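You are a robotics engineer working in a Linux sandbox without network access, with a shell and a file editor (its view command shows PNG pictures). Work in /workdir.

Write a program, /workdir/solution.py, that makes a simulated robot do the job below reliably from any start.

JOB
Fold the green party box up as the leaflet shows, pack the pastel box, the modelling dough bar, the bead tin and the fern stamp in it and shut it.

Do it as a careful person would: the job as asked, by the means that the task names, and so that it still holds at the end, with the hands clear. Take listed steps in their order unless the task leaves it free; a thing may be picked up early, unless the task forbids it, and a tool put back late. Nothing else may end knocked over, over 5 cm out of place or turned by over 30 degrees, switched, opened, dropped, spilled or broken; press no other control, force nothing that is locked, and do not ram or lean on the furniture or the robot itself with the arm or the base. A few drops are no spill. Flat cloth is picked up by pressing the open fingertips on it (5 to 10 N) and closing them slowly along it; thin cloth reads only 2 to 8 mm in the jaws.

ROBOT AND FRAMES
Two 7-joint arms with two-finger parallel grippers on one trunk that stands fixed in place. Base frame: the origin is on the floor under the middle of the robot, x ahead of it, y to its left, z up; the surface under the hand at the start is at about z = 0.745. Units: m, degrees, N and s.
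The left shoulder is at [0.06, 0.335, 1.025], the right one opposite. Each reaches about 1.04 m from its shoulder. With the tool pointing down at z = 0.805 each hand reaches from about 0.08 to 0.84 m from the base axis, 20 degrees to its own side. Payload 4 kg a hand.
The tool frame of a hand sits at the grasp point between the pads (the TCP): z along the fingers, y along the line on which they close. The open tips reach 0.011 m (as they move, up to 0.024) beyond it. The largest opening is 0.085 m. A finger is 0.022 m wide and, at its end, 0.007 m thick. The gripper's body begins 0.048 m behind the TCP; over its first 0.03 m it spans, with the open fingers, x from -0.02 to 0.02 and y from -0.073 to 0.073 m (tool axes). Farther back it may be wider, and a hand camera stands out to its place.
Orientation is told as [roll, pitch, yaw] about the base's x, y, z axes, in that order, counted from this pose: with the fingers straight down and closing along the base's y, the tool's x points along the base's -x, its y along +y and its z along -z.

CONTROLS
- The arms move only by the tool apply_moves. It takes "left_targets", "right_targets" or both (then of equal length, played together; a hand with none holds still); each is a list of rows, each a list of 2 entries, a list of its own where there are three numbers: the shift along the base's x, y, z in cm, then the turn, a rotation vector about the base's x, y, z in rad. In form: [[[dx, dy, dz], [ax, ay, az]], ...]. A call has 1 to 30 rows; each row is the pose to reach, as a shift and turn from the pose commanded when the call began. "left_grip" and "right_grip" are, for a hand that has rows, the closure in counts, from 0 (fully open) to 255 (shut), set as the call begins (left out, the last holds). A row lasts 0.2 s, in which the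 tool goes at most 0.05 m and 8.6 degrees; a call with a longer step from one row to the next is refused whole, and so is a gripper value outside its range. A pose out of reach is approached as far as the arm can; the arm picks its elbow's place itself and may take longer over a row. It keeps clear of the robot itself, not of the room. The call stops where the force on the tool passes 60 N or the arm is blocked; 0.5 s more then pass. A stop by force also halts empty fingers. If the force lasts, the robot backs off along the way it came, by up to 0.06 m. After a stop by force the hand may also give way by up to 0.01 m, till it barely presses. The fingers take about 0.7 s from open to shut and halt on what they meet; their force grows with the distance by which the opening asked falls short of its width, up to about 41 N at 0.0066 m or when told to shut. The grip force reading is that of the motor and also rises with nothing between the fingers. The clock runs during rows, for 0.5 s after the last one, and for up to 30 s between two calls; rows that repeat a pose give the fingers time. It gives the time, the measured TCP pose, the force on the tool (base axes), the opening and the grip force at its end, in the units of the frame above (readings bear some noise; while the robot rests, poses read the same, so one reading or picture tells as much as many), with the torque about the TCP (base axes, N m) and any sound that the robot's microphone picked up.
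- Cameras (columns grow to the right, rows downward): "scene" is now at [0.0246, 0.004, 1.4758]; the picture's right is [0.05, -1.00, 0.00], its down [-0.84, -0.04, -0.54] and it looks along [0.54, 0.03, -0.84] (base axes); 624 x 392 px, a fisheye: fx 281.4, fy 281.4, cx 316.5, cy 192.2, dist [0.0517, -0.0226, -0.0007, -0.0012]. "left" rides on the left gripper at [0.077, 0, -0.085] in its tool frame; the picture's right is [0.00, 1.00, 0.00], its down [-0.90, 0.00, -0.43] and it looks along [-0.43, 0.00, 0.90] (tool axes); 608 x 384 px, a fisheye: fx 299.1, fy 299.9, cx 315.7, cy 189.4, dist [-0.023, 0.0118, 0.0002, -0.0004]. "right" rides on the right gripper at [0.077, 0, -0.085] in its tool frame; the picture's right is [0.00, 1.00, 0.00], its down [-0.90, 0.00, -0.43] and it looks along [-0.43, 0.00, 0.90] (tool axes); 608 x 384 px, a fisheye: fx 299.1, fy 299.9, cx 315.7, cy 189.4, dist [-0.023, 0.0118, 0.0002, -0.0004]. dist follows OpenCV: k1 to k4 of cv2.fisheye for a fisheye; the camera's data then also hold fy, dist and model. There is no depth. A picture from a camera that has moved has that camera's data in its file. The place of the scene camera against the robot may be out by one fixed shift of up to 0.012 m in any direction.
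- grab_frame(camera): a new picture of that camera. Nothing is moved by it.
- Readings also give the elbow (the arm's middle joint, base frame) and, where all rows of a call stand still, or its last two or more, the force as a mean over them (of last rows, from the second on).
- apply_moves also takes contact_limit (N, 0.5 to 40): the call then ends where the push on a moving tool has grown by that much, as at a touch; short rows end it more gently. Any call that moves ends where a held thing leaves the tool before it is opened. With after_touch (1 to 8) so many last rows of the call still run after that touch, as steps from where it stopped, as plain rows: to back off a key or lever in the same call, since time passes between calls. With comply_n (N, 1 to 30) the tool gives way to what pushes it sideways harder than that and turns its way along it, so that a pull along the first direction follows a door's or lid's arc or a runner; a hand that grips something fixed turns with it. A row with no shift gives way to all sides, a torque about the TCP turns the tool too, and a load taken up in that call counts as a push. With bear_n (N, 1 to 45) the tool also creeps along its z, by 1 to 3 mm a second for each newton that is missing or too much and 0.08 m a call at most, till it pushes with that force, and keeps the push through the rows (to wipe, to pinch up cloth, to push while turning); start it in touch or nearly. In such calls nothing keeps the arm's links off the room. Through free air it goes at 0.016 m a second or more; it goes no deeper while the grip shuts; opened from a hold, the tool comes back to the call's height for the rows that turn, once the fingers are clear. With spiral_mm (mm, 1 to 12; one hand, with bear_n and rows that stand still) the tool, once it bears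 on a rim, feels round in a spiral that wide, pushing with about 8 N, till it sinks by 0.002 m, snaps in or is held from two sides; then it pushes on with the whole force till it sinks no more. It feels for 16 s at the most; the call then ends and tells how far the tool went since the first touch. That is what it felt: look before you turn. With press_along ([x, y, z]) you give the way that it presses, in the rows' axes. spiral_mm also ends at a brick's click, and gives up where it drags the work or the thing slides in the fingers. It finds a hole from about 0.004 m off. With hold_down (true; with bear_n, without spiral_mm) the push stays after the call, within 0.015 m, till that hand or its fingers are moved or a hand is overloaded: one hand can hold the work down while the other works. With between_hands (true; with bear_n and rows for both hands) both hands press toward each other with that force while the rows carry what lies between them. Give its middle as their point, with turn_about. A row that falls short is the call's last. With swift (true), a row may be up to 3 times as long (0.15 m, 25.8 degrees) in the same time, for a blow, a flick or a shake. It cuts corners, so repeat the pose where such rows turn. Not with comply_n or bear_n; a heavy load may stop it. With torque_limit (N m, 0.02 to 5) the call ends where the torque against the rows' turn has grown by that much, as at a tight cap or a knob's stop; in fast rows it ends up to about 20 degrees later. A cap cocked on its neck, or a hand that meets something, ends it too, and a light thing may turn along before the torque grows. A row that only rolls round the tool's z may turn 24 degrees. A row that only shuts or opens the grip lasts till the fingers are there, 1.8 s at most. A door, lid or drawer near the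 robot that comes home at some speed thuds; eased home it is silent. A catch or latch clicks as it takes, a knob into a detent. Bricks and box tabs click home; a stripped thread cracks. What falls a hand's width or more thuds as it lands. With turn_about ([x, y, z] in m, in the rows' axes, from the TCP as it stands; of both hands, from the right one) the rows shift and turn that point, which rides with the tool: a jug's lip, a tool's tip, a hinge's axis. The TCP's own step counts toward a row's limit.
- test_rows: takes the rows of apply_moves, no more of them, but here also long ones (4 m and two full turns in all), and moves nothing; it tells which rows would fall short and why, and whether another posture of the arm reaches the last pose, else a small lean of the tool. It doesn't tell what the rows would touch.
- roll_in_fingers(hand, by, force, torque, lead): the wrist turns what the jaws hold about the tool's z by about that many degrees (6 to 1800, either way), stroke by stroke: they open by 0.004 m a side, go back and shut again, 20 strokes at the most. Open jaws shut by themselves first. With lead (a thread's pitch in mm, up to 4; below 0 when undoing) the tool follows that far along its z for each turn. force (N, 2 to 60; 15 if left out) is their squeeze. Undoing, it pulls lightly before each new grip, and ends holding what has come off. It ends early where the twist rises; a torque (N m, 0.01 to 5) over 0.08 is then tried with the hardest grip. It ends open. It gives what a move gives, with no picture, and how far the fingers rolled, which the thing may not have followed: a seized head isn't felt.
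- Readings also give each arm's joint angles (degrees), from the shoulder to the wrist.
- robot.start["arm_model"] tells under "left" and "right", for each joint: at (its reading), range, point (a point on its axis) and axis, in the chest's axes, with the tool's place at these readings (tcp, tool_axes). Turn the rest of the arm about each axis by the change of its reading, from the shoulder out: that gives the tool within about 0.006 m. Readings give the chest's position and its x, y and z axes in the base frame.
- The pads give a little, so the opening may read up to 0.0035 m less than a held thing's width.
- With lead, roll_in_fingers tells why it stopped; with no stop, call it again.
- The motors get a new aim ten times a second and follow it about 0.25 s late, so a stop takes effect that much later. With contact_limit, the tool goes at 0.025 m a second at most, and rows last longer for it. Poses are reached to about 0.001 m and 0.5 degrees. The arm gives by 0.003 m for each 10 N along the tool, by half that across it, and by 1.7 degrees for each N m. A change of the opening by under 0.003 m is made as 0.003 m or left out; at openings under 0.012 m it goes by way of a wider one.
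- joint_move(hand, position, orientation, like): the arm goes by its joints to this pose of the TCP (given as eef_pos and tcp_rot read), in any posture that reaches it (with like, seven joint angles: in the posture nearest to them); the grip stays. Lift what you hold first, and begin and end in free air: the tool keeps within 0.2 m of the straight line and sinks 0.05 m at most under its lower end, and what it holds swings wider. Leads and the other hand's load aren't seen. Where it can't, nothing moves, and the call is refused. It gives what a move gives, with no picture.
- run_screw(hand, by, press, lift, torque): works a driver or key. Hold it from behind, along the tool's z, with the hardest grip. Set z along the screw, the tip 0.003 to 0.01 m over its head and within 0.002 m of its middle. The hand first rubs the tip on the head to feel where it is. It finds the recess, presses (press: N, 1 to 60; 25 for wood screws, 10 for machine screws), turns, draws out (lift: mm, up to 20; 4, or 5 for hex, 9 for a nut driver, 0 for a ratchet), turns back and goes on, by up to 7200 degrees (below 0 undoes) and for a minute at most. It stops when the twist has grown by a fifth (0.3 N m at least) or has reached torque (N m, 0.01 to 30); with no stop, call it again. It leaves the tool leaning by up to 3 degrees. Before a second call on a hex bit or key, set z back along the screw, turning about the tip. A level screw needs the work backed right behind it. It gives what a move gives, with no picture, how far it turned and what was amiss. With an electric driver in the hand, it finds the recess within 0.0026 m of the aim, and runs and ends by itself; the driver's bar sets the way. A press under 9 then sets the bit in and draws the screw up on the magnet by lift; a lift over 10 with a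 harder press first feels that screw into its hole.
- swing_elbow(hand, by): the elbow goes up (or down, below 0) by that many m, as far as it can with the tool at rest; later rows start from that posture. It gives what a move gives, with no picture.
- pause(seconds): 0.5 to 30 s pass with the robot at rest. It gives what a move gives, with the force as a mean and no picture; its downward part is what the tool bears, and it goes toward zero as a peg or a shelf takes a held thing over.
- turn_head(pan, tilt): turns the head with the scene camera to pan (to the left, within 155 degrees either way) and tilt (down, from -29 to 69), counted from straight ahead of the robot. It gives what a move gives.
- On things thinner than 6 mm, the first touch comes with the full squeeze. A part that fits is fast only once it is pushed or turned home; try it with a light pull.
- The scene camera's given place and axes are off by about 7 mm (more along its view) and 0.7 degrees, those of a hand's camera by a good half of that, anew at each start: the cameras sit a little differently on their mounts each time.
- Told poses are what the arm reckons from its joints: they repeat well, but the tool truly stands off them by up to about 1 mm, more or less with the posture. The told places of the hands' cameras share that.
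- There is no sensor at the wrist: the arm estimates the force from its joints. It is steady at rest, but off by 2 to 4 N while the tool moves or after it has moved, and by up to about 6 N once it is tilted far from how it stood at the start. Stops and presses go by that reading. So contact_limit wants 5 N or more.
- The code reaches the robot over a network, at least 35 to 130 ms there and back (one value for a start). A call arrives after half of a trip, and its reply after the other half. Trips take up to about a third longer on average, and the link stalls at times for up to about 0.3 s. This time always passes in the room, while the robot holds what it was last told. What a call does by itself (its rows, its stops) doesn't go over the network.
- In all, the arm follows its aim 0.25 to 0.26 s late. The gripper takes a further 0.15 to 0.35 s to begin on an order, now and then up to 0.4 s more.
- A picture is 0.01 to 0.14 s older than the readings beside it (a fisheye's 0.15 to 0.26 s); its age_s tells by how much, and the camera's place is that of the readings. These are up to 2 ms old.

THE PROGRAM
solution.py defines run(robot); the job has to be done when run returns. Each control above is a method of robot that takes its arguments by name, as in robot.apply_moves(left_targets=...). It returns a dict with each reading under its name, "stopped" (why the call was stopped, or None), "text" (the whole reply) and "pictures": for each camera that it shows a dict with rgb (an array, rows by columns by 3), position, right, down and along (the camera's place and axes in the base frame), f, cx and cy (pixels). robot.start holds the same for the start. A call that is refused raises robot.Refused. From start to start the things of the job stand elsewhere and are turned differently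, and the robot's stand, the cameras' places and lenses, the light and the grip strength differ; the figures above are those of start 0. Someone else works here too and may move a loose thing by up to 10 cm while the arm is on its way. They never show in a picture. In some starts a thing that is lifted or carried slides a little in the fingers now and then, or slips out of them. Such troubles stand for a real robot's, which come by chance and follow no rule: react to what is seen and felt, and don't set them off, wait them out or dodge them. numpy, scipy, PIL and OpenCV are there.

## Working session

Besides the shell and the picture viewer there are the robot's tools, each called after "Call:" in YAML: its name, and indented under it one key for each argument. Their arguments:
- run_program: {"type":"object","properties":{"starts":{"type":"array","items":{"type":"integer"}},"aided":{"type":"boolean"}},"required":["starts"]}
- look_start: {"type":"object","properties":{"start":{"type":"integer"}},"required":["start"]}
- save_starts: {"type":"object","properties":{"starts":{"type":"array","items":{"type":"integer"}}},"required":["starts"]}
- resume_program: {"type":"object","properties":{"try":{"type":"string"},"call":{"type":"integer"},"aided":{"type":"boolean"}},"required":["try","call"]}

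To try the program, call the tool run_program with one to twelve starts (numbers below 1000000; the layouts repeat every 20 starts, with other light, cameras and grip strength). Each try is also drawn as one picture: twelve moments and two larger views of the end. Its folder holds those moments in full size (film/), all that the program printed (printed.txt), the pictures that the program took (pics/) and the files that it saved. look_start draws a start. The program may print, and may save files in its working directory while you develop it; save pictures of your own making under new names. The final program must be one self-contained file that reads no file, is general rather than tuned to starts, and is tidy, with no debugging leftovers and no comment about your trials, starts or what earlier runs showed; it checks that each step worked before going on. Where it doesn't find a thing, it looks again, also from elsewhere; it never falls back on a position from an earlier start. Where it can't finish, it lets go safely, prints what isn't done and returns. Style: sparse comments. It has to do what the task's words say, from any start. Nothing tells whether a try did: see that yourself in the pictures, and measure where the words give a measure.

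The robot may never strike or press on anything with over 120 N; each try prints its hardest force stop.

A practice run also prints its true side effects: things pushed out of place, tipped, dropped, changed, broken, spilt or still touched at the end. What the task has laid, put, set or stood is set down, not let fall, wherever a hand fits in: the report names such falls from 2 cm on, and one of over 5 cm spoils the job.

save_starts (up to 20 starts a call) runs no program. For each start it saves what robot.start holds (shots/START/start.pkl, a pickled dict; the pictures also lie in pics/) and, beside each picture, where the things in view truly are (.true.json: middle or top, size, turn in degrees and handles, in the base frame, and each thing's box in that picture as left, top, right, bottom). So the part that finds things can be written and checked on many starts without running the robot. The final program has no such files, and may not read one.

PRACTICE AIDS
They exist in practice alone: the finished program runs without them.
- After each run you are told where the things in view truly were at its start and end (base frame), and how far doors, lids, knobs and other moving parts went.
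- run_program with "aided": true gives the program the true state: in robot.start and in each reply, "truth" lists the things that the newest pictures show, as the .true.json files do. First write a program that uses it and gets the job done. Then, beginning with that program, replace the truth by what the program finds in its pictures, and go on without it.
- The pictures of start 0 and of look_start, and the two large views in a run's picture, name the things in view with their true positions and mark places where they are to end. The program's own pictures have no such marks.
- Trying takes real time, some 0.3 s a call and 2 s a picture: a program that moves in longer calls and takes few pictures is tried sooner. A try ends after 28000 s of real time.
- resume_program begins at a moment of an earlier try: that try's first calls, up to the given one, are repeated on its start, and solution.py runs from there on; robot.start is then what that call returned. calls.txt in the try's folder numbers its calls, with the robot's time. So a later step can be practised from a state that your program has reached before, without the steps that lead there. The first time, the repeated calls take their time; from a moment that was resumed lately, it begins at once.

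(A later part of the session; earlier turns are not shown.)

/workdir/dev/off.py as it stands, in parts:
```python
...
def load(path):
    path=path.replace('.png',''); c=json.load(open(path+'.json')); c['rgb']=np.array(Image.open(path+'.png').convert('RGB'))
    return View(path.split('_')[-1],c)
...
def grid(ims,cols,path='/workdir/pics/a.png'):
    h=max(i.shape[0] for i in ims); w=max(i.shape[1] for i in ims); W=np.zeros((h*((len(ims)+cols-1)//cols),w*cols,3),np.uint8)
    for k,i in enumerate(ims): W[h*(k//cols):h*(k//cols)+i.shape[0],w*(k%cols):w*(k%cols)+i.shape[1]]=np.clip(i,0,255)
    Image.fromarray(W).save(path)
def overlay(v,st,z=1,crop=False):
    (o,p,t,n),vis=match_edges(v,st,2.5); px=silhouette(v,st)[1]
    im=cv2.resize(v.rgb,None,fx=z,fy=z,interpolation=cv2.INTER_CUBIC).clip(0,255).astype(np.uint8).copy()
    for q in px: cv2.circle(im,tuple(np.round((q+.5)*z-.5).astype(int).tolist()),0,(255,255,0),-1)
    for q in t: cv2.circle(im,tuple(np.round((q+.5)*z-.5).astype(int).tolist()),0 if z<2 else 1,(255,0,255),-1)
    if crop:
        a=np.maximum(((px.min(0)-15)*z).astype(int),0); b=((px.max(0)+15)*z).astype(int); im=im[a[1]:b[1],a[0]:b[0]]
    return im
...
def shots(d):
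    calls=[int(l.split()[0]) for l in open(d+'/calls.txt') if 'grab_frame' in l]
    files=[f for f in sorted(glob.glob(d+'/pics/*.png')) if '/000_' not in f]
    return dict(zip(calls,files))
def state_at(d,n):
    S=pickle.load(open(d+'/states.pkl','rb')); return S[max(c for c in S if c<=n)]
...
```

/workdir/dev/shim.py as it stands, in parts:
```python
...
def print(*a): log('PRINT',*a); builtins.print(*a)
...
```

Call:
run_program:
  starts: [25,24,20,23,26,28,30,31,32,34,35,36]
  aided: true

```text
start 25: the program ran to its end; ended at 1041 s after 597 calls; force stops 0; side effects: none; picture: runs/072_start25/film.png
truly, at the start (base frame, m): green party box middle [0.573, 0.339, 0.746], turned -87.0 degrees; pastel box middle [0.65, -0.082, 0.762], turned -51.0 degrees; green party box inside top [0.577, 0.339, 0.748], turned -87.0 degrees; modelling dough bar middle [0.705, -0.153, 0.763], turned -58.0 degrees; bead tin middle [0.573, -0.133, 0.762], turned -59.0 degrees; fern stamp middle [0.627, -0.209, 0.763], turned -48.0 degrees; party favours board middle [0.63, -0.148, 0.749], turned -54.0 degrees; green party box right front ear middle [0.49, 0.212, 0.746], turned to -0.0 degrees (shut 90.0, open 0.0); green party box front wall middle [0.482, 0.334, 0.746], turned to 0.0 degrees (shut 90.0, open 0.0); green party box right outer wall middle [0.58, 0.211, 0.746], turned to 0.0 degrees (shut 90.0, open 0.0); green party box right wall top middle [0.581, 0.178, 0.746], turned to 0.0 degrees (shut 90.0, open 0.0); green party box right inner wall middle [0.583, 0.146, 0.746], turned to 0.0 degrees (shut 90.0, open 0.0); green party box right back ear middle [0.669, 0.222, 0.746], turned to 0.0 degrees (shut 90.0, open 0.0);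 green party box back wall middle [0.664, 0.344, 0.746], turned to -0.0 degrees (shut 90.0, open 0.0); green party box left front ear middle [0.477, 0.456, 0.746], turned to -0.0 degrees (shut 90.0, open 0.0); green party box left outer wall middle [0.566, 0.467, 0.746], turned to 0.0 degrees (shut 90.0, open 0.0)
truly, at the end (base frame, m): green party box middle [0.46, 0.172, 0.746], turned -92.0 degrees; pastel box middle [0.484, 0.211, 0.756], turned -1.0 degrees; green party box inside top [0.464, 0.172, 0.748], turned -92.0 degrees; modelling dough bar middle [0.43, 0.138, 0.757], turned 89.0 degrees; bead tin middle [0.483, 0.137, 0.756], turned -90.0 degrees; fern stamp middle [0.427, 0.216, 0.757], turned 89.0 degrees
truly, parts that move: green party box right front ear turns from 90 (shut) to 0 (open) degrees: -0 at the start, -49.6 to 160.6 on the way, 89.5 at the end; green party box front wall turns from 90 (shut) to 0 (open) degrees: 0 at the start, 0 to 152.1 on the way, 89.2 at the end; green party box right outer wall turns from 90 (shut) to 0 (open) degrees: 0 at the start, -0.1 to 90.4 on the way, 89.5 at the end; green party box right wall top turns from 90 (shut) to 0 (open) degrees: 0 at the start, -0.2 to 99.4 on the way, 87.6 at the end; green party box right inner wall turns from 90 (shut) to 0 (open) degrees: 0 at the start, 0 to 107.5 on the way, 91.7 at the end; green party box right back ear turns from 90 (shut) to 0 (open) degrees: 0 at the start, -28.1 to 159.7 on the way, 89.5 at the end; green party box back wall turns from 90 (shut) to 0 (open) degrees: -0 at the start, -0 to 148.1 on the way, 91.1 at the end; green party box left front ear turns from 90 (shut) to 0 (open) degrees: -0 at the start, -49.6 to 160.9 on the way, 89.5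 at the end
The box is folded, packed and shut.

start 24: the program ran to its end; ended at 890 s after 533 calls; force stops 0; side effects: none; picture: runs/072_start24/film.png
truly, at the start (base frame, m): green party box middle [0.411, 0.331, 0.746], turned -67.0 degrees; pastel box middle [0.579, -0.038, 0.762], turned -141.0 degrees; green party box inside top [0.415, 0.333, 0.748], turned -67.0 degrees; modelling dough bar middle [0.508, -0.093, 0.763], turned -148.0 degrees; bead tin middle [0.527, 0.039, 0.762], turned -149.0 degrees; fern stamp middle [0.452, -0.015, 0.763], turned -138.0 degrees; green party box lid middle [0.578, 0.4, 0.746], turned to 0.0 degrees (shut 90.0, open 0.0); green party box back wall middle [0.496, 0.366, 0.746], turned to -0.0 degrees (shut 90.0, open 0.0); green party box left lid wing middle [0.538, 0.501, 0.746], turned to 0.0 degrees (shut 90.0, open 0.0); green party box right lid wing middle [0.621, 0.3, 0.746], turned to 0.0 degrees (shut 90.0, open 0.0); green party box tuck flap middle [0.657, 0.433, 0.746], turned to -0.0 degrees (shut 90.0, open 0.0); green party box left back ear middle [0.447, 0.478, 0.746], turned to 0.0 degrees (shut 90.0, open 0.0); green party box right back ear middle [0.541, 0.253, 0.746], turned to 0.0 degrees (shut 90.0, open 0.0); green party box left outer wall middle [0.362, 0.449, 0.746], turned to 0.0 degrees (shut 90.0, open 0.0); green party box right outer wall middle [0.461, 0.213, 0.746], turned to 0.0 degrees (shut 90.0, open 0.0); party favours board middle [0.513, -0.018, 0.749], turned -144.0 degrees
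truly, at the end (base frame, m): green party box middle [0.397, 0.23, 0.746], turned -110.0 degrees; pastel box middle [0.433, 0.259, 0.756], turned 160.0 degrees; green party box inside top [0.401, 0.228, 0.748], turned -110.0 degrees; modelling dough bar middle [0.359, 0.207, 0.757], turned -110.0 degrees; bead tin middle [0.41, 0.19, 0.756], turned -109.0 degrees; fern stamp middle [0.38, 0.28, 0.757], turned 70.0 degrees; green party box left lid wing middle [0.493, 0.311, 0.867], turned to 0.3 degrees (shut 90.0, open 0.0); green party box left wall top middle [0.43, 0.319, 0.805], turned to 93.4 degrees (shut 90.0, open 0.0); green party box left front ear middle [0.397, 0.331, 0.775], turned to 89.5 degrees (shut 90.0, open 0.0); green party box left outer wall middle [0.431, 0.322, 0.776], turned to 89.5 degrees (shut 90.0, open 0.0); green party box left inner wall middle [0.428, 0.316, 0.776], turned to 85.9 degrees (shut 90.0, open 0.0)
truly, parts that move: green party box lid turns from 90 (shut) to 0 (open) degrees: 0 at the start, -0.5 to 9 on the way, 0.5 at the end; green party box back wall turns from 90 (shut) to 0 (open) degrees: -0 at the start, -0 to 148 on the way, 89.3 at the end; green party box left lid wing turns from 90 (shut) to 0 (open) degrees: 0 at the start, 0 to 0.5 on the way, 0.3 at the end; green party box right lid wing turns from 90 (shut) to 0 (open) degrees: 0 at the start, 0 to 0.9 on the way, 0.7 at the end; green party box tuck flap turns from 90 (shut) to 0 (open) degrees: -0 at the start, -0 to 2.2 on the way, 0.9 at the end; green party box left back ear turns from 90 (shut) to 0 (open) degrees: 0 at the start, -12.9 to 161.8 on the way, 89.5 at the end; green party box right back ear turns from 90 (shut) to 0 (open) degrees: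 0 at the start, -27.8 to 157.9 on the way, 89.5 at the end; green party box left outer wall turns from 90 (shut) to 0 (open) degrees: 0 at the start, -0.1 to 90.7 on the way, 89.5 at the end
Stopped: the right hand was held up on its way. Not done: shut the lid.

start 20: the program ran to its end; ended at 1008 s after 585 calls; force stops 0; side effects: none; picture: runs/072_start20/film.png
truly, at the start (base frame, m): green party box middle [0.465, 0.228, 0.746], turned -112.0 degrees; pastel box middle [0.576, -0.27, 0.762], turned 160.0 degrees; green party box inside top [0.469, 0.227, 0.748], turned -112.0 degrees; modelling dough bar middle [0.492, -0.238, 0.763], turned 153.0 degrees; bead tin middle [0.615, -0.185, 0.762], turned 152.0 degrees; fern stamp middle [0.529, -0.149, 0.763], turned 163.0 degrees; party favours board middle [0.558, -0.203, 0.749], turned 157.0 degrees; green party box right outer wall middle [0.417, 0.11, 0.746], turned to 0.0 degrees (shut 90.0, open 0.0); green party box right wall top middle [0.405, 0.079, 0.746], turned to 0.0 degrees (shut 90.0, open 0.0); green party box right back ear middle [0.502, 0.081, 0.746], turned to 0.0 degrees (shut 90.0, open 0.0); green party box right inner wall middle [0.393, 0.049, 0.746], turned to 0.0 degrees (shut 90.0, open 0.0); green party box right front ear middle [0.336, 0.149, 0.746], turned to -0.0 degrees (shut 90.0, open 0.0); green party box back wall middle [0.55, 0.194, 0.746], turned to -0.0 degrees (shut 90.0, open 0.0); green party box front wall middle [0.381, 0.262, 0.746], turned to 0.0 degrees (shut 90.0, open 0.0); green party box right lid wing middle [0.593, 0.06, 0.746], turned to 0.0 degrees (shut 90.0, open 0.0); green party box lid middle [0.632, 0.161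, 0.746], turned to -0.0 degrees (shut 90.0, open 0.0)
truly, at the end (base frame, m): green party box middle [0.431, 0.168, 0.746], turned -90.0 degrees; pastel box middle [0.453, 0.208, 0.756], turned -179.0 degrees; green party box inside top [0.435, 0.168, 0.748], turned -90.0 degrees; modelling dough bar middle [0.399, 0.133, 0.757], turned -90.0 degrees; bead tin middle [0.453, 0.135, 0.756], turned -89.0 degrees; fern stamp middle [0.396, 0.212, 0.757], turned -90.0 degrees
truly, parts that move: green party box right outer wall turns from 90 (shut) to 0 (open) degrees: 0 at the start, -0.1 to 90.4 on the way, 89.5 at the end; green party box right wall top turns from 90 (shut) to 0 (open) degrees: 0 at the start, -0.3 to 98.6 on the way, 87.7 at the end; green party box right back ear turns from 90 (shut) to 0 (open) degrees: 0 at the start, -32.3 to 159.5 on the way, 89.5 at the end; green party box right inner wall turns from 90 (shut) to 0 (open) degrees: 0 at the start, 0 to 109.4 on the way, 91.6 at the end; green party box right front ear turns from 90 (shut) to 0 (open) degrees: -0 at the start, -41.1 to 160.9 on the way, 89.5 at the end; green party box back wall turns from 90 (shut) to 0 (open) degrees: -0 at the start, -0 to 149.1 on the way, 91.1 at the end; green party box front wall turns from 90 (shut) to 0 (open) degrees: 0 at the start, 0 to 149.9 on the way, 89.3 at the end; green party box right lid wing turns from 90 (shut) to 0 (open) degrees: 0 at the start, 0 to 172 on the way, 98 at the end
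The box is folded, packed and shut.

start 23: the program ran to its end; ended at 982 s after 583 calls; force stops 0; side effects: none; picture: runs/072_start23/film.png
truly, at the start (base frame, m): green party box middle [0.486, 0.32, 0.746], turned -170.0 degrees; pastel box middle [0.494, -0.185, 0.762], turned 115.0 degrees; green party box inside top [0.487, 0.316, 0.748], turned -170.0 degrees; modelling dough bar middle [0.458, -0.102, 0.763], turned 108.0 degrees; bead tin middle [0.582, -0.153, 0.762], turned 107.0 degrees; fern stamp middle [0.547, -0.067, 0.763], turned 118.0 degrees; green party box back wall middle [0.502, 0.23, 0.746], turned to -0.0 degrees (shut 90.0, open 0.0); green party box right outer wall middle [0.36, 0.299, 0.746], turned to 0.0 degrees (shut 90.0, open 0.0); green party box right back ear middle [0.381, 0.211, 0.746], turned to 0.0 degrees (shut 90.0, open 0.0); party favours board middle [0.53, -0.125, 0.749], turned 112.0 degrees; green party box front wall middle [0.471, 0.41, 0.746], turned to 0.0 degrees (shut 90.0, open 0.0); green party box right wall top middle [0.328, 0.293, 0.746], turned to 0.0 degrees (shut 90.0, open 0.0); green party box lid middle [0.516, 0.142, 0.746], turned to 0.0 degrees (shut 90.0, open 0.0); green party box right front ear middle [0.351, 0.388, 0.746], turned to -0.0 degrees (shut 90.0, open 0.0); green party box left back ear middle [0.622, 0.252, 0.746], turned to 0.0 degrees (shut 90.0, open 0.0); green party box left outer wall middle [0.613, 0.342, 0.746], turned to 0.0 degrees (shut 90.0, open 0.0)
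truly, at the end (base frame, m): green party box middle [0.436, 0.17, 0.746], turned -92.0 degrees; pastel box middle [0.46, 0.21, 0.756], turned 179.0 degrees; green party box inside top [0.44, 0.17, 0.748], turned -92.0 degrees; modelling dough bar middle [0.406, 0.136, 0.757], turned 89.0 degrees; bead tin middle [0.458, 0.136, 0.756], turned 88.0 degrees; fern stamp middle [0.4, 0.214, 0.757], turned 89.0 degrees
truly, parts that move: green party box back wall turns from 90 (shut) to 0 (open) degrees: -0 at the start, -0 to 148.6 on the way, 91.1 at the end; green party box right outer wall turns from 90 (shut) to 0 (open) degrees: 0 at the start, -0.1 to 90.4 on the way, 89.5 at the end; green party box right back ear turns from 90 (shut) to 0 (open) degrees: 0 at the start, -30.2 to 161.3 on the way, 89.5 at the end; green party box front wall turns from 90 (shut) to 0 (open) degrees: 0 at the start, 0 to 149.7 on the way, 89.2 at the end; green party box right wall top turns from 90 (shut) to 0 (open) degrees: 0 at the start, -0.3 to 99.2 on the way, 90.5 at the end; green party box lid turns from 90 (shut) to 0 (open) degrees: 0 at the start, -4.8 to 91.1 on the way, 91.1 at the end; green party box right front ear turns from 90 (shut) to 0 (open) degrees: -0 at the start, -40.1 to 158.5 on the way, 89.5 at the end; green party box left back ear turns from 90 (shut) to 0 (open) degrees: 0 at the start, -14 to 162.2 on the way, 89.5 at the end
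The box is folded, packed and shut.

start 26: the program ran to its end; ended at 1000 s after 598 calls; force stops 0; side effects: none; picture: runs/072_start26/film.png
truly, at the start (base frame, m): green party box middle [0.497, 0.204, 0.746], turned -79.0 degrees; pastel box middle [0.651, -0.175, 0.762], turned -146.0 degrees; green party box inside top [0.501, 0.205, 0.748], turned -79.0 degrees; modelling dough bar middle [0.576, -0.223, 0.763], turned -153.0 degrees; bead tin middle [0.607, -0.093, 0.762], turned -154.0 degrees; fern stamp middle [0.527, -0.141, 0.763], turned -143.0 degrees; party favours board middle [0.587, -0.149, 0.749], turned -149.0 degrees; green party box right inner wall middle [0.535, 0.014, 0.746], turned to 0.0 degrees (shut 90.0, open 0.0); green party box right wall top middle [0.528, 0.046, 0.746], turned to 0.0 degrees (shut 90.0, open 0.0); green party box front wall middle [0.408, 0.186, 0.746], turned to 0.0 degrees (shut 90.0, open 0.0); green party box right outer wall middle [0.522, 0.078, 0.746], turned to 0.0 degrees (shut 90.0, open 0.0); green party box right front ear middle [0.433, 0.066, 0.746], turned to -0.0 degrees (shut 90.0, open 0.0); green party box left front ear middle [0.385, 0.306, 0.746], turned to -0.0 degrees (shut 90.0, open 0.0); green party box right back ear middle [0.609, 0.101, 0.746], turned to 0.0 degrees (shut 90.0, open 0.0); green party box left outer wall middle [0.472, 0.329, 0.746], turned to 0.0 degrees (shut 90.0, open 0.0); green party box back wall middle [0.586, 0.222, 0.746], turned to -0.0 degrees (shut 90.0, open 0.0)
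truly, at the end (base frame, m): green party box middle [0.431, 0.169, 0.746], turned -90.0 degrees; pastel box middle [0.453, 0.21, 0.756], turned 179.0 degrees; green party box inside top [0.435, 0.169, 0.748], turned -90.0 degrees; modelling dough bar middle [0.401, 0.135, 0.757], turned -90.0 degrees; bead tin middle [0.453, 0.136, 0.756], turned -89.0 degrees; fern stamp middle [0.394, 0.212, 0.757], turned -90.0 degrees
truly, parts that move: green party box right inner wall turns from 90 (shut) to 0 (open) degrees: 0 at the start, 0 to 108.8 on the way, 91.5 at the end; green party box right wall top turns from 90 (shut) to 0 (open) degrees: 0 at the start, -0.3 to 98.8 on the way, 87.8 at the end; green party box front wall turns from 90 (shut) to 0 (open) degrees: 0 at the start, 0 to 151.6 on the way, 89.3 at the end; green party box right outer wall turns from 90 (shut) to 0 (open) degrees: 0 at the start, -0.1 to 90.4 on the way, 89.5 at the end; green party box right front ear turns from 90 (shut) to 0 (open) degrees: -0 at the start, -47.4 to 161.8 on the way, 89.5 at the end; green party box left front ear turns from 90 (shut) to 0 (open) degrees: -0 at the start, -47.4 to 162 on the way, 89.5 at the end; green party box right back ear turns from 90 (shut) to 0 (open) degrees: 0 at the start, -31.8 to 159.5 on the way, 89.5 at the end; green party box left outer wall turns from 90 (shut) to 0 (open) degrees: 0 at the start, -0.1 to 90.5 on the way, 89.5 at the end
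The box is folded, packed and shut.

start 28: the program ran to its end; ended at 1000 s after 593 calls; force stops 0; side effects: none; picture: runs/072_start28/film.png
truly, at the start (base frame, m): green party box middle [0.525, 0.24, 0.746], turned -97.0 degrees; pastel box middle [0.553, -0.14, 0.762], turned 81.0 degrees; green party box inside top [0.529, 0.239, 0.748], turned -97.0 degrees; modelling dough bar middle [0.568, -0.051, 0.763], turned 74.0 degrees; bead tin middle [0.643, -0.162, 0.762], turned 73.0 degrees; fern stamp middle [0.662, -0.071, 0.763], turned 84.0 degrees; green party box front wall middle [0.435, 0.251, 0.746], turned to 0.0 degrees (shut 90.0, open 0.0); green party box right outer wall middle [0.509, 0.113, 0.746], turned to 0.0 degrees (shut 90.0, open 0.0); party favours board middle [0.615, -0.11, 0.749], turned 78.0 degrees; green party box back wall middle [0.615, 0.229, 0.746], turned to -0.0 degrees (shut 90.0, open 0.0); green party box right front ear middle [0.421, 0.13, 0.746], turned to -0.0 degrees (shut 90.0, open 0.0); green party box left outer wall middle [0.541, 0.367, 0.746], turned to 0.0 degrees (shut 90.0, open 0.0); green party box left front ear middle [0.451, 0.372, 0.746], turned to -0.0 degrees (shut 90.0, open 0.0); green party box right wall top middle [0.505, 0.08, 0.746], turned to 0.0 degrees (shut 90.0, open 0.0); green party box right back ear middle [0.599, 0.108, 0.746], turned to 0.0 degrees (shut 90.0, open 0.0); green party box left wall top middle [0.545, 0.4, 0.746], turned to 0.0 degrees (shut 90.0, open 0.0)
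truly, at the end (base frame, m): green party box middle [0.464, 0.177, 0.746], turned -90.0 degrees; pastel box middle [0.486, 0.218, 0.756], turned 0.0 degrees; green party box inside top [0.468, 0.177, 0.748], turned -90.0 degrees; modelling dough bar middle [0.436, 0.144, 0.757], turned 90.0 degrees; bead tin middle [0.488, 0.143, 0.756], turned 90.0 degrees; fern stamp middle [0.428, 0.22, 0.757], turned 90.0 degrees
truly, parts that move: green party box front wall turns from 90 (shut) to 0 (open) degrees: 0 at the start, 0 to 150.3 on the way, 89.2 at the end; green party box right outer wall turns from 90 (shut) to 0 (open) degrees: 0 at the start, -0.1 to 90.5 on the way, 89.5 at the end; green party box back wall turns from 90 (shut) to 0 (open) degrees: -0 at the start, -0 to 147.9 on the way, 91.1 at the end; green party box right front ear turns from 90 (shut) to 0 (open) degrees: -0 at the start, -42.4 to 159.5 on the way, 89.5 at the end; green party box left outer wall turns from 90 (shut) to 0 (open) degrees: 0 at the start, -0.1 to 90.9 on the way, 89.5 at the end; green party box left front ear turns from 90 (shut) to 0 (open) degrees: -0 at the start, -42.4 to 159.1 on the way, 89.5 at the end; green party box right wall top turns from 90 (shut) to 0 (open) degrees: 0 at the start, -0.3 to 98.3 on the way, 87.6 at the end; green party box right back ear turns from 90 (shut) to 0 (open) degrees: 0 at the start, -27.8 to 159.4 on the way, 89.5 at the end
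The box is folded, packed and shut.

start 30: the program ran to its end; ended at 992 s after 597 calls; force stops 0; side effects: none; picture: runs/072_start30/film.png
truly, at the start (base frame, m): green party box middle [0.398, 0.319, 0.746], turned -59.0 degrees; pastel box middle [0.54, -0.073, 0.762], turned -80.0 degrees; green party box inside top [0.402, 0.321, 0.748], turned -59.0 degrees; modelling dough bar middle [0.554, -0.162, 0.763], turned -87.0 degrees; bead tin middle [0.447, -0.082, 0.762], turned -88.0 degrees; fern stamp middle [0.458, -0.174, 0.763], turned -77.0 degrees; party favours board middle [0.49, -0.122, 0.749], turned -83.0 degrees; green party box right outer wall middle [0.464, 0.209, 0.746], turned to 0.0 degrees (shut 90.0, open 0.0); green party box right back ear middle [0.538, 0.26, 0.746], turned to 0.0 degrees (shut 90.0, open 0.0); green party box right wall top middle [0.481, 0.181, 0.746], turned to 0.0 degrees (shut 90.0, open 0.0); green party box right inner wall middle [0.498, 0.153, 0.746], turned to 0.0 degrees (shut 90.0, open 0.0); green party box back wall middle [0.477, 0.366, 0.746], turned to -0.0 degrees (shut 90.0, open 0.0); green party box right front ear middle [0.384, 0.168, 0.746], turned to -0.0 degrees (shut 90.0, open 0.0); green party box right lid wing middle [0.61, 0.319, 0.746], turned to 0.0 degrees (shut 90.0, open 0.0); green party box front wall middle [0.32, 0.272, 0.746], turned to 0.0 degrees (shut 90.0, open 0.0); green party box lid middle [0.553, 0.412, 0.746], turned to 0.0 degrees (shut 90.0, open 0.0)
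truly, at the end (base frame, m): green party box middle [0.438, 0.172, 0.746], turned -92.0 degrees; pastel box middle [0.462, 0.211, 0.756], turned 179.0 degrees; green party box inside top [0.442, 0.171, 0.748], turned -92.0 degrees; modelling dough bar middle [0.406, 0.138, 0.757], turned -92.0 degrees; bead tin middle [0.459, 0.136, 0.756], turned -91.0 degrees; fern stamp middle [0.403, 0.216, 0.757], turned -92.0 degrees
truly, parts that move: green party box right outer wall turns from 90 (shut) to 0 (open) degrees: 0 at the start, -0.1 to 90.4 on the way, 89.5 at the end; green party box right back ear turns from 90 (shut) to 0 (open) degrees: 0 at the start, -34.7 to 159.7 on the way, 89.5 at the end; green party box right wall top turns from 90 (shut) to 0 (open) degrees: 0 at the start, -0.4 to 98.9 on the way, 88.6 at the end; green party box right inner wall turns from 90 (shut) to 0 (open) degrees: 0 at the start, 0 to 109.4 on the way, 90.7 at the end; green party box back wall turns from 90 (shut) to 0 (open) degrees: -0 at the start, -0 to 149.7 on the way, 91.1 at the end; green party box right front ear turns from 90 (shut) to 0 (open) degrees: -0 at the start, -39.4 to 159.6 on the way, 89.5 at the end; green party box right lid wing turns from 90 (shut) to 0 (open) degrees: 0 at the start, 0 to 172 on the way, 98.1 at the end; green party box front wall turns from 90 (shut) to 0 (open) degrees: 0 at the start, 0 to 149.5 on the way, 89.3 at the end
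The box is folded, packed and shut.

start 31: the program ran to its end; ended at 948 s after 556 calls; force stops 0; side effects: none; picture: runs/072_start31/film.png
truly, at the start (base frame, m): green party box middle [0.398, 0.294, 0.746], turned -100.0 degrees; pastel box middle [0.444, -0.102, 0.762], turned -26.0 degrees; green party box inside top [0.401, 0.293, 0.748], turned -100.0 degrees; modelling dough bar middle [0.524, -0.142, 0.763], turned -33.0 degrees; bead tin middle [0.396, -0.182, 0.762], turned -34.0 degrees; fern stamp middle [0.478, -0.226, 0.763], turned -23.0 degrees; green party box back wall middle [0.487, 0.278, 0.746], turned to -0.0 degrees (shut 90.0, open 0.0); party favours board middle [0.454, -0.17, 0.749], turned -29.0 degrees; green party box lid middle [0.575, 0.262, 0.746], turned to 0.0 degrees (shut 90.0, open 0.0); green party box left back ear middle [0.507, 0.399, 0.746], turned to 0.0 degrees (shut 90.0, open 0.0); green party box right back ear middle [0.464, 0.158, 0.746], turned to 0.0 degrees (shut 90.0, open 0.0); green party box left outer wall middle [0.42, 0.42, 0.746], turned to 0.0 degrees (shut 90.0, open 0.0); green party box right outer wall middle [0.375, 0.168, 0.746], turned to 0.0 degrees (shut 90.0, open 0.0); green party box front wall middle [0.308, 0.31, 0.746], turned to 0.0 degrees (shut 90.0, open 0.0); green party box left lid wing middle [0.596, 0.369, 0.746], turned to 0.0 degrees (shut 90.0, open 0.0); green party box right lid wing middle [0.557, 0.155, 0.746], turned to 0.0 degrees (shut 90.0, open 0.0)
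truly, at the end (base frame, m): green party box middle [0.436, 0.173, 0.746], turned -93.0 degrees; pastel box middle [0.46, 0.212, 0.756], turned -3.0 degrees; green party box inside top [0.44, 0.172, 0.748], turned -93.0 degrees; modelling dough bar middle [0.404, 0.139, 0.757], turned 88.0 degrees; bead tin middle [0.458, 0.137, 0.756], turned -92.0 degrees; fern stamp middle [0.401, 0.217, 0.757], turned 87.0 degrees
truly, parts that move: green party box back wall turns from 90 (shut) to 0 (open) degrees: -0 at the start, -0 to 149.8 on the way, 91.2 at the end; green party box lid turns from 90 (shut) to 0 (open) degrees: 0 at the start, -4.3 to 90.8 on the way, 90.8 at the end; green party box left back ear turns from 90 (shut) to 0 (open) degrees: 0 at the start, -16.5 to 162 on the way, 89.5 at the end; green party box right back ear turns from 90 (shut) to 0 (open) degrees: 0 at the start, -35.3 to 157.7 on the way, 89.5 at the end; green party box left outer wall turns from 90 (shut) to 0 (open) degrees: 0 at the start, 0 to 90.7 on the way, 89.5 at the end; green party box right outer wall turns from 90 (shut) to 0 (open) degrees: 0 at the start, -0.1 to 90.4 on the way, 89.5 at the end; green party box front wall turns from 90 (shut) to 0 (open) degrees: 0 at the start, 0 to 147 on the way, 89.2 at the end; green party box left lid wing turns from 90 (shut) to 0 (open) degrees: 0 at the start, 0 to 172 on the way, 101.3 at the end
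The box is folded, packed and shut.

start 32: the program ran to its end; ended at 1084 s after 630 calls; force stops 0; side effects: none; picture: runs/072_start32/film.png
truly, at the start (base frame, m): green party box middle [0.413, 0.293, 0.746], turned 1.0 degrees; pastel box middle [0.531, -0.136, 0.762], turned -169.0 degrees; green party box inside top [0.413, 0.297, 0.748], turned 1.0 degrees; modelling dough bar middle [0.442, -0.153, 0.763], turned -176.0 degrees; bead tin middle [0.52, -0.044, 0.762], turned -177.0 degrees; fern stamp middle [0.428, -0.058, 0.763], turned -166.0 degrees; party favours board middle [0.481, -0.088, 0.749], turned -172.0 degrees; green party box right outer wall middle [0.541, 0.295, 0.746], turned to 0.0 degrees (shut 90.0, open 0.0); green party box right front ear middle [0.537, 0.205, 0.746], turned to -0.0 degrees (shut 90.0, open 0.0); green party box front wall middle [0.414, 0.202, 0.746], turned to 0.0 degrees (shut 90.0, open 0.0); green party box right wall top middle [0.574, 0.295, 0.746], turned to 0.0 degrees (shut 90.0, open 0.0); green party box right inner wall middle [0.606, 0.296, 0.746], turned to 0.0 degrees (shut 90.0, open 0.0); green party box right back ear middle [0.534, 0.384, 0.746], turned to 0.0 degrees (shut 90.0, open 0.0); green party box back wall middle [0.412, 0.384, 0.746], turned to -0.0 degrees (shut 90.0, open 0.0); green party box left front ear middle [0.292, 0.201, 0.746], turned to -0.0 degrees (shut 90.0, open 0.0); green party box left outer wall middle [0.285, 0.291, 0.746], turned to -0.0 degrees (shut 90.0, open 0.0)
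truly, at the end (base frame, m): green party box middle [0.422, 0.203, 0.746], turned -84.0 degrees; pastel box middle [0.44, 0.245, 0.756], turned -174.0 degrees; green party box inside top [0.426, 0.203, 0.748], turned -84.0 degrees; modelling dough bar middle [0.395, 0.165, 0.757], turned -85.0 degrees; bead tin middle [0.447, 0.171, 0.756], turned 96.0 degrees; fern stamp middle [0.381, 0.242, 0.757], turned -84.0 degrees; green party box left wall top middle [0.412, 0.298, 0.805], turned to 92.7 degrees (shut 90.0, open 0.0); green party box left outer wall middle [0.412, 0.301, 0.776], turned to 89.5 degrees (shut 90.0, open 0.0)
truly, parts that move: green party box right outer wall turns from 90 (shut) to 0 (open) degrees: 0 at the start, -0.1 to 90.4 on the way, 89.5 at the end; green party box right front ear turns from 90 (shut) to 0 (open) degrees: -0 at the start, -44.8 to 160.5 on the way, 89.5 at the end; green party box front wall turns from 90 (shut) to 0 (open) degrees: 0 at the start, 0 to 150.9 on the way, 89.2 at the end; green party box right wall top turns from 90 (shut) to 0 (open) degrees: 0 at the start, -0.4 to 98.5 on the way, 86.9 at the end; green party box right inner wall turns from 90 (shut) to 0 (open) degrees: 0 at the start, -0.1 to 109.1 on the way, 92.4 at the end; green party box right back ear turns from 90 (shut) to 0 (open) degrees: 0 at the start, -34.8 to 158.8 on the way, 89.5 at the end; green party box back wall turns from 90 (shut) to 0 (open) degrees: -0 at the start, -0 to 149.7 on the way, 91.1 at the end; green party box left front ear turns from 90 (shut) to 0 (open) degrees: -0 at the start, -44.8 to 160.4 on the way, 89.5 at the end
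The box is folded, packed and shut.

start 34: the program ran to its end; ended at 1000 s after 591 calls; force stops 0; side effects: none; picture: runs/072_start34/film.png
truly, at the start (base frame, m): green party box middle [0.389, 0.16, 0.746], turned -105.0 degrees; pastel box middle [0.598, -0.128, 0.762], turned -114.0 degrees; green party box inside top [0.393, 0.159, 0.748], turned -105.0 degrees; modelling dough bar middle [0.56, -0.21, 0.763], turned -120.0 degrees; bead tin middle [0.516, -0.084, 0.762], turned -121.0 degrees; fern stamp middle [0.475, -0.167, 0.763], turned -111.0 degrees; green party box back wall middle [0.477, 0.137, 0.746], turned to -0.0 degrees (shut 90.0, open 0.0); party favours board middle [0.53, -0.141, 0.749], turned -117.0 degrees; green party box lid middle [0.563, 0.114, 0.746], turned to 0.0 degrees (shut 90.0, open 0.0); green party box left lid wing middle [0.592, 0.219, 0.746], turned to 0.0 degrees (shut 90.0, open 0.0); green party box left back ear middle [0.506, 0.256, 0.746], turned to 0.0 degrees (shut 90.0, open 0.0); green party box tuck flap middle [0.646, 0.093, 0.746], turned to -0.0 degrees (shut 90.0, open 0.0); green party box right lid wing middle [0.537, 0.009, 0.746], turned to 0.0 degrees (shut 90.0, open 0.0); green party box left outer wall middle [0.421, 0.284, 0.746], turned to 0.0 degrees (shut 90.0, open 0.0); green party box right back ear middle [0.445, 0.019, 0.746], turned to 0.0 degrees (shut 90.0, open 0.0); green party box left wall top middle [0.429, 0.315, 0.746], turned to 0.0 degrees (shut 90.0, open 0.0)
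truly, at the end (base frame, m): green party box middle [0.432, 0.168, 0.746], turned -91.0 degrees; pastel box middle [0.454, 0.209, 0.756], turned 1.0 degrees; green party box inside top [0.436, 0.168, 0.748], turned -91.0 degrees; modelling dough bar middle [0.402, 0.133, 0.757], turned -90.0 degrees; bead tin middle [0.454, 0.134, 0.756], turned -90.0 degrees; fern stamp middle [0.397, 0.212, 0.757], turned -90.0 degrees
truly, parts that move: green party box back wall turns from 90 (shut) to 0 (open) degrees: -0 at the start, -0 to 149.5 on the way, 91.1 at the end; green party box lid turns from 90 (shut) to 0 (open) degrees: 0 at the start, -4.6 to 91 on the way, 91 at the end; green party box left lid wing turns from 90 (shut) to 0 (open) degrees: 0 at the start, 0 to 172 on the way, 103.2 at the end; green party box left back ear turns from 90 (shut) to 0 (open) degrees: 0 at the start, -15.7 to 159.5 on the way, 89.5 at the end; green party box tuck flap turns from 90 (shut) to 0 (open) degrees: -0 at the start, -0 to 112.9 on the way, 88.6 at the end; green party box right lid wing turns from 90 (shut) to 0 (open) degrees: 0 at the start, 0 to 172 on the way, 98 at the end; green party box left outer wall turns from 90 (shut) to 0 (open) degrees: 0 at the start, -0.1 to 90.4 on the way, 89.5 at the end; green party box right back ear turns from 90 (shut) to 0 (open) degrees: 0 at the start, -33.9 to 161.2 on the way, 89.5 at the end
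The box is folded, packed and shut.

start 35: the program ran to its end; ended at 994 s after 591 calls; force stops 0; side effects: none; picture: runs/072_start35/film.png
truly, at the start (base frame, m): green party box middle [0.41, 0.113, 0.746], turned -151.0 degrees; pastel box middle [0.534, -0.346, 0.762], turned -161.0 degrees; green party box inside top [0.412, 0.11, 0.748], turned -151.0 degrees; modelling dough bar middle [0.449, -0.374, 0.763], turned -168.0 degrees; bead tin middle [0.512, -0.256, 0.762], turned -169.0 degrees; fern stamp middle [0.422, -0.282, 0.763], turned -158.0 degrees; party favours board middle [0.479, -0.305, 0.749], turned -164.0 degrees; green party box back wall middle [0.454, 0.034, 0.746], turned to -0.0 degrees (shut 90.0, open 0.0); green party box left back ear middle [0.56, 0.095, 0.746], turned to 0.0 degrees (shut 90.0, open 0.0); green party box left outer wall middle [0.521, 0.176, 0.746], turned to 0.0 degrees (shut 90.0, open 0.0); green party box lid middle [0.498, -0.044, 0.746], turned to 0.0 degrees (shut 90.0, open 0.0); green party box right back ear middle [0.347, -0.025, 0.746], turned to 0.0 degrees (shut 90.0, open 0.0); green party box front wall middle [0.365, 0.192, 0.746], turned to 0.0 degrees (shut 90.0, open 0.0); green party box left wall top middle [0.55, 0.192, 0.746], turned to 0.0 degrees (shut 90.0, open 0.0); green party box left lid wing middle [0.594, 0.008, 0.746], turned to 0.0 degrees (shut 90.0, open 0.0); green party box right outer wall middle [0.298, 0.051, 0.746], turned to 0.0 degrees (shut 90.0, open 0.0)
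truly, at the end (base frame, m): green party box middle [0.411, 0.193, 0.746], turned -99.0 degrees; pastel box middle [0.44, 0.23, 0.756], turned 171.0 degrees; green party box inside top [0.415, 0.192, 0.748], turned -99.0 degrees; modelling dough bar middle [0.377, 0.165, 0.757], turned -99.0 degrees; bead tin middle [0.43, 0.156, 0.756], turned -100.0 degrees; fern stamp middle [0.382, 0.242, 0.757], turned -98.0 degrees; green party box left wall top middle [0.426, 0.287, 0.805], turned to 93.0 degrees (shut 90.0, open 0.0)
truly, parts that move: green party box back wall turns from 90 (shut) to 0 (open) degrees: -0 at the start, -0 to 149 on the way, 91.1 at the end; green party box left back ear turns from 90 (shut) to 0 (open) degrees: 0 at the start, -14.6 to 160.5 on the way, 89.5 at the end; green party box left outer wall turns from 90 (shut) to 0 (open) degrees: 0 at the start, -0.1 to 90.6 on the way, 89.5 at the end; green party box lid turns from 90 (shut) to 0 (open) degrees: 0 at the start, -4.1 to 91 on the way, 91 at the end; green party box right back ear turns from 90 (shut) to 0 (open) degrees: 0 at the start, -31.7 to 159.7 on the way, 89.5 at the end; green party box front wall turns from 90 (shut) to 0 (open) degrees: 0 at the start, 0 to 151.6 on the way, 89.2 at the end; green party box left wall top turns from 90 (shut) to 0 (open) degrees: 0 at the start, -0.4 to 98.5 on the way, 93 at the end; green party box left lid wing turns from 90 (shut) to 0 (open) degrees: 0 at the start, 0 to 172 on the way, 103.2 at the end
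The box is folded, packed and shut.

start 36: the program ran to its end; ended at 964 s after 575 calls; force stops 0; side effects: none; picture: runs/072_start36/film.png
truly, at the start (base frame, m): green party box middle [0.521, 0.259, 0.746], turned -128.0 degrees; pastel box middle [0.542, -0.229, 0.762], turned -172.0 degrees; green party box inside top [0.524, 0.257, 0.748], turned -128.0 degrees; modelling dough bar middle [0.452, -0.24, 0.763], turned -179.0 degrees; bead tin middle [0.536, -0.136, 0.762], turned -180.0 degrees; fern stamp middle [0.443, -0.144, 0.763], turned -169.0 degrees; party favours board middle [0.495, -0.178, 0.749], turned -175.0 degrees; green party box right outer wall middle [0.443, 0.158, 0.746], turned to -0.0 degrees (shut 90.0, open 0.0); green party box right wall top middle [0.423, 0.132, 0.746], turned to -0.0 degrees (shut 90.0, open 0.0); green party box right front ear middle [0.375, 0.217, 0.746], turned to 0.0 degrees (shut 90.0, open 0.0); green party box right inner wall middle [0.403, 0.106, 0.746], turned to 0.0 degrees (shut 90.0, open 0.0); green party box right back ear middle [0.518, 0.108, 0.746], turned to 0.0 degrees (shut 90.0, open 0.0); green party box front wall middle [0.449, 0.315, 0.746], turned to 0.0 degrees (shut 90.0, open 0.0); green party box back wall middle [0.593, 0.204, 0.746], turned to -0.0 degrees (shut 90.0, open 0.0); green party box right lid wing middle [0.599, 0.062, 0.746], turned to 0.0 degrees (shut 90.0, open 0.0); green party box lid middle [0.664, 0.149, 0.746], turned to 0.0 degrees (shut 90.0, open 0.0)
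truly, at the end (base frame, m): green party box middle [0.456, 0.169, 0.746], turned -90.0 degrees; pastel box middle [0.479, 0.211, 0.756], turned -180.0 degrees; green party box inside top [0.46, 0.169, 0.748], turned -90.0 degrees; modelling dough bar middle [0.426, 0.135, 0.757], turned -89.0 degrees; bead tin middle [0.48, 0.135, 0.756], turned 91.0 degrees; fern stamp middle [0.419, 0.213, 0.757], turned -90.0 degrees
truly, parts that move: green party box right outer wall turns from 90 (shut) to 0 (open) degrees: -0 at the start, -0 to 90.4 on the way, 89.5 at the end; green party box right wall top turns from 90 (shut) to 0 (open) degrees: -0 at the start, -0.3 to 99.5 on the way, 88.3 at the end; green party box right front ear turns from 90 (shut) to 0 (open) degrees: 0 at the start, -48.1 to 161.7 on the way, 89.5 at the end; green party box right inner wall turns from 90 (shut) to 0 (open) degrees: 0 at the start, 0 to 106 on the way, 91 at the end; green party box right back ear turns from 90 (shut) to 0 (open) degrees: 0 at the start, -28.5 to 160.2 on the way, 89.5 at the end; green party box front wall turns from 90 (shut) to 0 (open) degrees: 0 at the start, 0 to 151.7 on the way, 89.2 at the end; green party box back wall turns from 90 (shut) to 0 (open) degrees: -0 at the start, -0 to 148.2 on the way, 91.1 at the end; green party box right lid wing turns from 90 (shut) to 0 (open) degrees: 0 at the start, 0 to 172 on the way, 98.1 at the end
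The box is folded, packed and shut.
```

```bash
cd /workdir && ./S 072 | grep -v "^ plan\|^scans\|STOP stopped in row 2"
```

```text
== 072_start20
418 STOP stopped in row 1 (right hand): the held thing left the tool; the commanded pose is now the measured one w 0.0 0.058 [0.4, -0.2, 0.8]
PRINT The box is folded, packed and shut.
locates 87:0.97(1,3,-0.6) 109:0.95(1,3,-0.8) 199:0.89(-1,3,-0.6) 295:0.81(-1,4,-0.5)
end L=91 T=88 lw=104 rw=98
== 072_start23
PRINT The box is folded, packed and shut.
locates
end L=91 T=88 li=85 lw=104 rw=98
== 072_start24
417 ITEM pastel right 0.73 [408.1 250.2 150. ] true box[-28.9 3.4 87. ] tilt0 err(5 -0 -10)
483 ITEM bead right 0.68 [382.8 208.9 86. ] true box[24.3 1. 80. ] tilt2 err(-1 -9 15)
522 aside>settle>_jump>jump R (211 -40 179) F(-0 3 1) w85 d(-1,-2,-0.4) sw120 n336 q[14, 88, -130, 128, 93, 109, 176] !!FAIL
PRINT Stopped: the right hand was held up on its way. Not done: shut the lid.
526 let_go R (213 -40 229) F(1 1 2) w85 d(-1,-2,-0.4) sw126 n363 q[18, 85, -138, 123, 89, 117, 175] !!FAIL
530 let_go>park R (214 -41 260) F(1 1 2) w85 d(-1,-2,-0.4) sw125 n381 q[18, 81, -140, 119, 86, 117, 176] !!FAIL
locates
end L=1 T=2
== 072_start25
327 STOP stopped in row 1 (right hand): the held thing left the tool; the commanded pose is now the measured one w 0.0 0.0 [0.5, 0.1, 0.7]
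351 L (-34 5 30) F(-2 0 0) w0 d(-3,3,0.1) F=89 ri=92 rt=88 sw66 n385 q[-35, 66, -79, 118, 84, 62, 82] !!FAIL
409 ITEM pastel right 0.75 [451.6 202.5 8. ] true box[-28.9 0.4 86. ] tilt0 err(-4 -0 9)
PRINT The box is folded, packed and shut.
locates
end L=91 T=88 lw=100 rw=98
== 072_start26
407 STOP stopped in row 1 (right hand): the held thing left the tool; the commanded pose is now the measured one w 0.024 0.0 [0.6, -0.1, 0.7]
PRINT The box is folded, packed and shut.
locates 205:0.91(-0,3,-0.8) 306:0.77(-2,2,-0.6)
end L=91 T=88 lw=104 rw=98
== 072_start28
424 ITEM pastel right 0.75 [464.2 212.9 8. ] true box[-29.2 -0. 86. ] tilt0 err(-4 2 8)
PRINT The box is folded, packed and shut.
locates 392:0.99(-1,-3,-0.7) 397:1.00(-1,-3,-0.7) 560:0.97(0,-3,0.5) 569:0.96(-0,-3,-0.1)
end L=91 T=88 lw=104 rw=98
== 072_start30
281 R (34 -0 35) F(-1 2 2) w0 d(1,-0,-0.1) F=88 li=91 lt=88 sw60 n541 q[26, 67, -68, 86, 79, 66, 63] !!FAIL
383 ITEM pastel scene 0.58 [539.5 -72.5 104. ] true box[244.9 107.4 17. ] tilt0 err(-1 -0 4)
429 STOP stopped in row 1 (right hand): the held thing left the tool; the commanded pose is now the measured one w 0.024 0.0 [0.5, -0.1, 0.8]
PRINT The box is folded, packed and shut.
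locates 297:0.75(-2,1,-0.5)
end L=91 T=88 li=84 lt=95 lw=100 rw=98
== 072_start31
361 ITEM pastel scene 0.51 [447. -97. 156.] true box[274.6 15.9 17. ] tilt0 err(-5 3 2)
365 ITEM pastel right 0.69 [ 442. -106.5 154. ] true box[274.6 15.9 17. ] tilt0 err(5 -2 0)
371 ITEM fern scene 0.33 [702.5 70. 152. ] true box[398.6 50. 18. ] tilt0 err(-296 224 -5)
PRINT The box is folded, packed and shut.
locates 58:0.72(-1,2,-0.7) 81:0.08(-2,2,-0.4) 95:0.16(-2,1,-0.3) 172:0.71(-3,1,-0.8) 210:0.78(-2,-0,-0.4) 274:0.75(-2,1,-0.5) 336:0.97(-3,-0,-0.5) 391:0.78(-0,-1,-0.2)
end L=91 T=89 lw=101 rw=98
== 072_start32
365 STOP stopped in row 1 (right hand): the held thing left the tool; the commanded pose is now the measured one w 0.0 0.0 [0.3, 0.1, 0.781]
387 L (-35 6 28) F(2 1 2) w0 d(-2,2,-0.2) B=89 F=89 ri=92 rt=87 sw63 n318 q[-52, 62, -79, 130, 80, 53, 112] !!FAIL
511 ITEM bead right 0.72 [419.1 178.3 82. ] true box[25.2 4. 82. ] tilt3 err(1 -6 -13)
PRINT The box is folded, packed and shut.
locates
end L=91 T=88 lw=104 rw=100
== 072_start34
405 ITEM pastel right 0.73 [429.7 197. 170. ] true box[-28.6 0.7 85. ] tilt0 err(4 -1 -9)
451 ITEM bead right 0.70 [428.8 150.1 98. ] true box[26.4 0.3 85. ] tilt0 err(-4 -2 8)
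PRINT The box is folded, packed and shut.
locates 33:0.98(1,3,0.4)
end L=91 T=88 lw=104 rw=98
== 072_start35
405 ITEM pastel right 0.75 [414.1 221.5 164. ] true box[-28.6 0.4 85. ] tilt0 err(4 -1 -7)
PRINT The box is folded, packed and shut.
locates 317:0.76(-0,2,-0.7)
end L=91 T=88 lw=104 rw=98
== 072_start36
407 ITEM pastel right 0.75 [456.9 197.4 -6. ] true box[-28.5 1.4 86. ] tilt0 err(4 -0 -7)
PRINT The box is folded, packed and shut.
locates 299:0.88(-1,4,-1.0)
end L=91 T=88 lw=104 rw=98
```

```bash
cd /workdir && ./V 072_start24 505 531 | cut -c1-170; sed -n 519,524p runs/072_start24/calls.txt; grep -h "SETTLE \[\] R" runs/072_*/log.txt | awk 'NR%3==1' | cut -c1-130; ./V 072_start31 0 100 | grep "LOCATE\|cal\|plan" | cut -c1-150; python3 - <<'P'
exec(open('/workdir/dev/off.py').read())
d='runs/072_start31'; F=shots(d); print([(k,v[-13:]) for k,v in F.items() if k<100])
ims=[]
for n in (80,81,94,95):
    if n in F: ims.append(overlay(load(F[n]),state_at(d,n+1)))
ims+=[load(F[371]).rgb,load(F[365]).rgb]
grid(ims,2)
P
```

```text
506 pack_item>pick>to_gate R (250 -20 86) F(1 0 -0) w44 d(-1,-2,-0.5)
507 pack_item>put_in R (-30 -35 81) F(1 0 -0) w44 
510 LOCATE right 0.96 [ 398.7 228.1 -109.5] d(-1,-2,-0.4) sd [0.2 0.4 0.1] lid=-0 rbe=85 rfe=85 |
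510 ITEM fern right 0.74 [377. 269.7 72. ] true box[-30.1 -34.7 86. ] tilt1 err(-2 0 1)
511 pack_item>put_in R (-31 -36 79) F(3 0 1) w44 d(-1,-2,-0.4)
512 . R (-43 -36 9) F(1 1 4) w44 
513 pack_item>put_in>grip R (-42 -36 10) F(2 2 2) w53 
514 pack_item>put_in R (-39 -35 30) F(3 1 0) w53 
515 . R (-27 -36 99) F(1 2 0) w53 
516 pack_item>spot_inside R (0 -16 162) F(1 -0 1) w85 
518 ITEM fern right 0.87 [381.2 279.6 68. ] true box[-42.7 -35. 12. ] tilt0 err(0 1 -2)
519 pack_item>spot_inside>to_gate R (251 -19 153) F(3 1 0) w85 
522 aside>settle>_jump>jump R (211 -40 179) F(-0 3 1) w85 sw120 n336 q[14, 88, -130, 128, 93, 109, 176] !!FAIL
PRINT Stopped: the right hand was held up on its way. Not done: shut the lid.
523 let_go>grip L (-333 -233 302) F(-0 -1 -0) w36 
524 let_go L (-333 -233 362) F(-1 -1 -2) w36 
525 let_go>grip R (211 -40 179) F(-0 3 2) w85 sw119 n335 q[14, 88, -129, 128, 93, 109, 175]
526 let_go R (213 -40 229) F(1 1 2) w85 sw126 n363 q[18, 85, -138, 123, 89, 117, 175] !!FAIL
530 let_go>park R (214 -41 260) F(1 1 2) w85 sw125 n381 q[18, 81, -140, 119, 86, 117, 176] !!FAIL
519 861.8 s apply_moves
520 862.8 s apply_moves
521 867.5 s apply_moves
522 869.8 s apply_moves
523 871.2 s apply_moves
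524 873.0 s apply_moves
501 SETTLE [] R tip u 186..222 v -155..-32 z 143..170 dq [ -15  -10   38   29 -101  -24   60]
524 SETTLE [] R tip u 146..203 v -146..-79 z 97..180 dq [-63  27 -98  -2  78   6 -74]
514 SETTLE [] R tip u 185..223 v -159..-32 z 142..170 dq [ -14  -11   40   30 -103  -26   62]
533 SETTLE [] R tip u 148..194 v -146..-79 z 101..182 dq [-59  25 -94  -2  76   4 -69]
472 SETTLE [] R tip u 182..230 v -179..-32 z 141..171 dq [ -12  -15   47   30 -110  -29   68]
571 SETTLE [] R tip u 147..194 v -146..-79 z 102..181 dq [-59  25 -94  -2  76   4 -70]
507 SETTLE [] R tip u 171..246 v -220..-32 z 149..195 dq [ -12  -18   41   42 -136  -36   97]
516 SETTLE [] R tip u 148..199 v -147..-78 z 98..181 dq [-62  26 -97  -2  77   4 -71]
 cal ['left', 'left', 'left'] 0.98 [ 397.5 293.5 -100.4 0.1 -0.3 -0.2 -0.2 1. -3.1] (398.0, 294.0, (-100.3), 0)
 cal ['scene'] 1.00 [ -0.1 -0.5 -0. 4.7 16.1 -16.2] (398.0, 294.0, (-100.3), 0)
28 LOCATE 0.99 [ 397.5 293.5 -100.4] d(-1,0,0.1) sd [0.3 0.5 0.1] |
 plan [ 397.5 293.5 -100.4] -> None edge 222.0 margins [20.8 36.3 21.8]
32 calibrate>viewpoint>_jump>jump R (111 49 203) F(1 0 -0) w85 d(-1,0,0.1) sw37 n650 q[35, 50, -45, 56, 33, 79, -172]
 cal ['right', 'right', 'right'] 0.96 [396.9 292. -99.8 0.5 -0.1 0.7 -0.8 -0.1 -0.2] (398.0, 294.0, (-100.3), 0)
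 cal ['scene'] 0.99 [ -0.1 -0.4 0.6 6.9 13.7 -16.7] (398.0, 294.0, (-100.3), 0)
58 LOCATE right 0.72 [395.8 293. -99.6] d(-1,2,-0.7) sd [0.2 0.3 0.1] |
81 LOCATE right 0.08 [395.7 292.6 -99.4] d(-2,2,-0.4) sd [0.9 1. 0.4] back=21 |
95 LOCATE right 0.16 [396.2 292.2 -99.4] d(-2,1,-0.3) sd [0.9 2.4 0.6] front=19 back=20 |
[(9, '011_scene.png'), (11, '013_scene.png'), (15, '/018_left.png'), (19, '/023_left.png'), (23, '/028_left.png'), (28, '034_scene.png'), (30, '036_scene.png'), (34, '041_right.png'), (38, '046_right.png'), (42, '051_right.png'), (57, '070_scene.png'), (58, '071_right.png'), (77, '093_scene.png'), (78, '/094_left.png'), (80, '096_scene.png'), (81, '097_right.png'), (91, '109_scene.png'), (92, '110_right.png'), (94, '112_scene.png'), (95, '113_right.png')]
```

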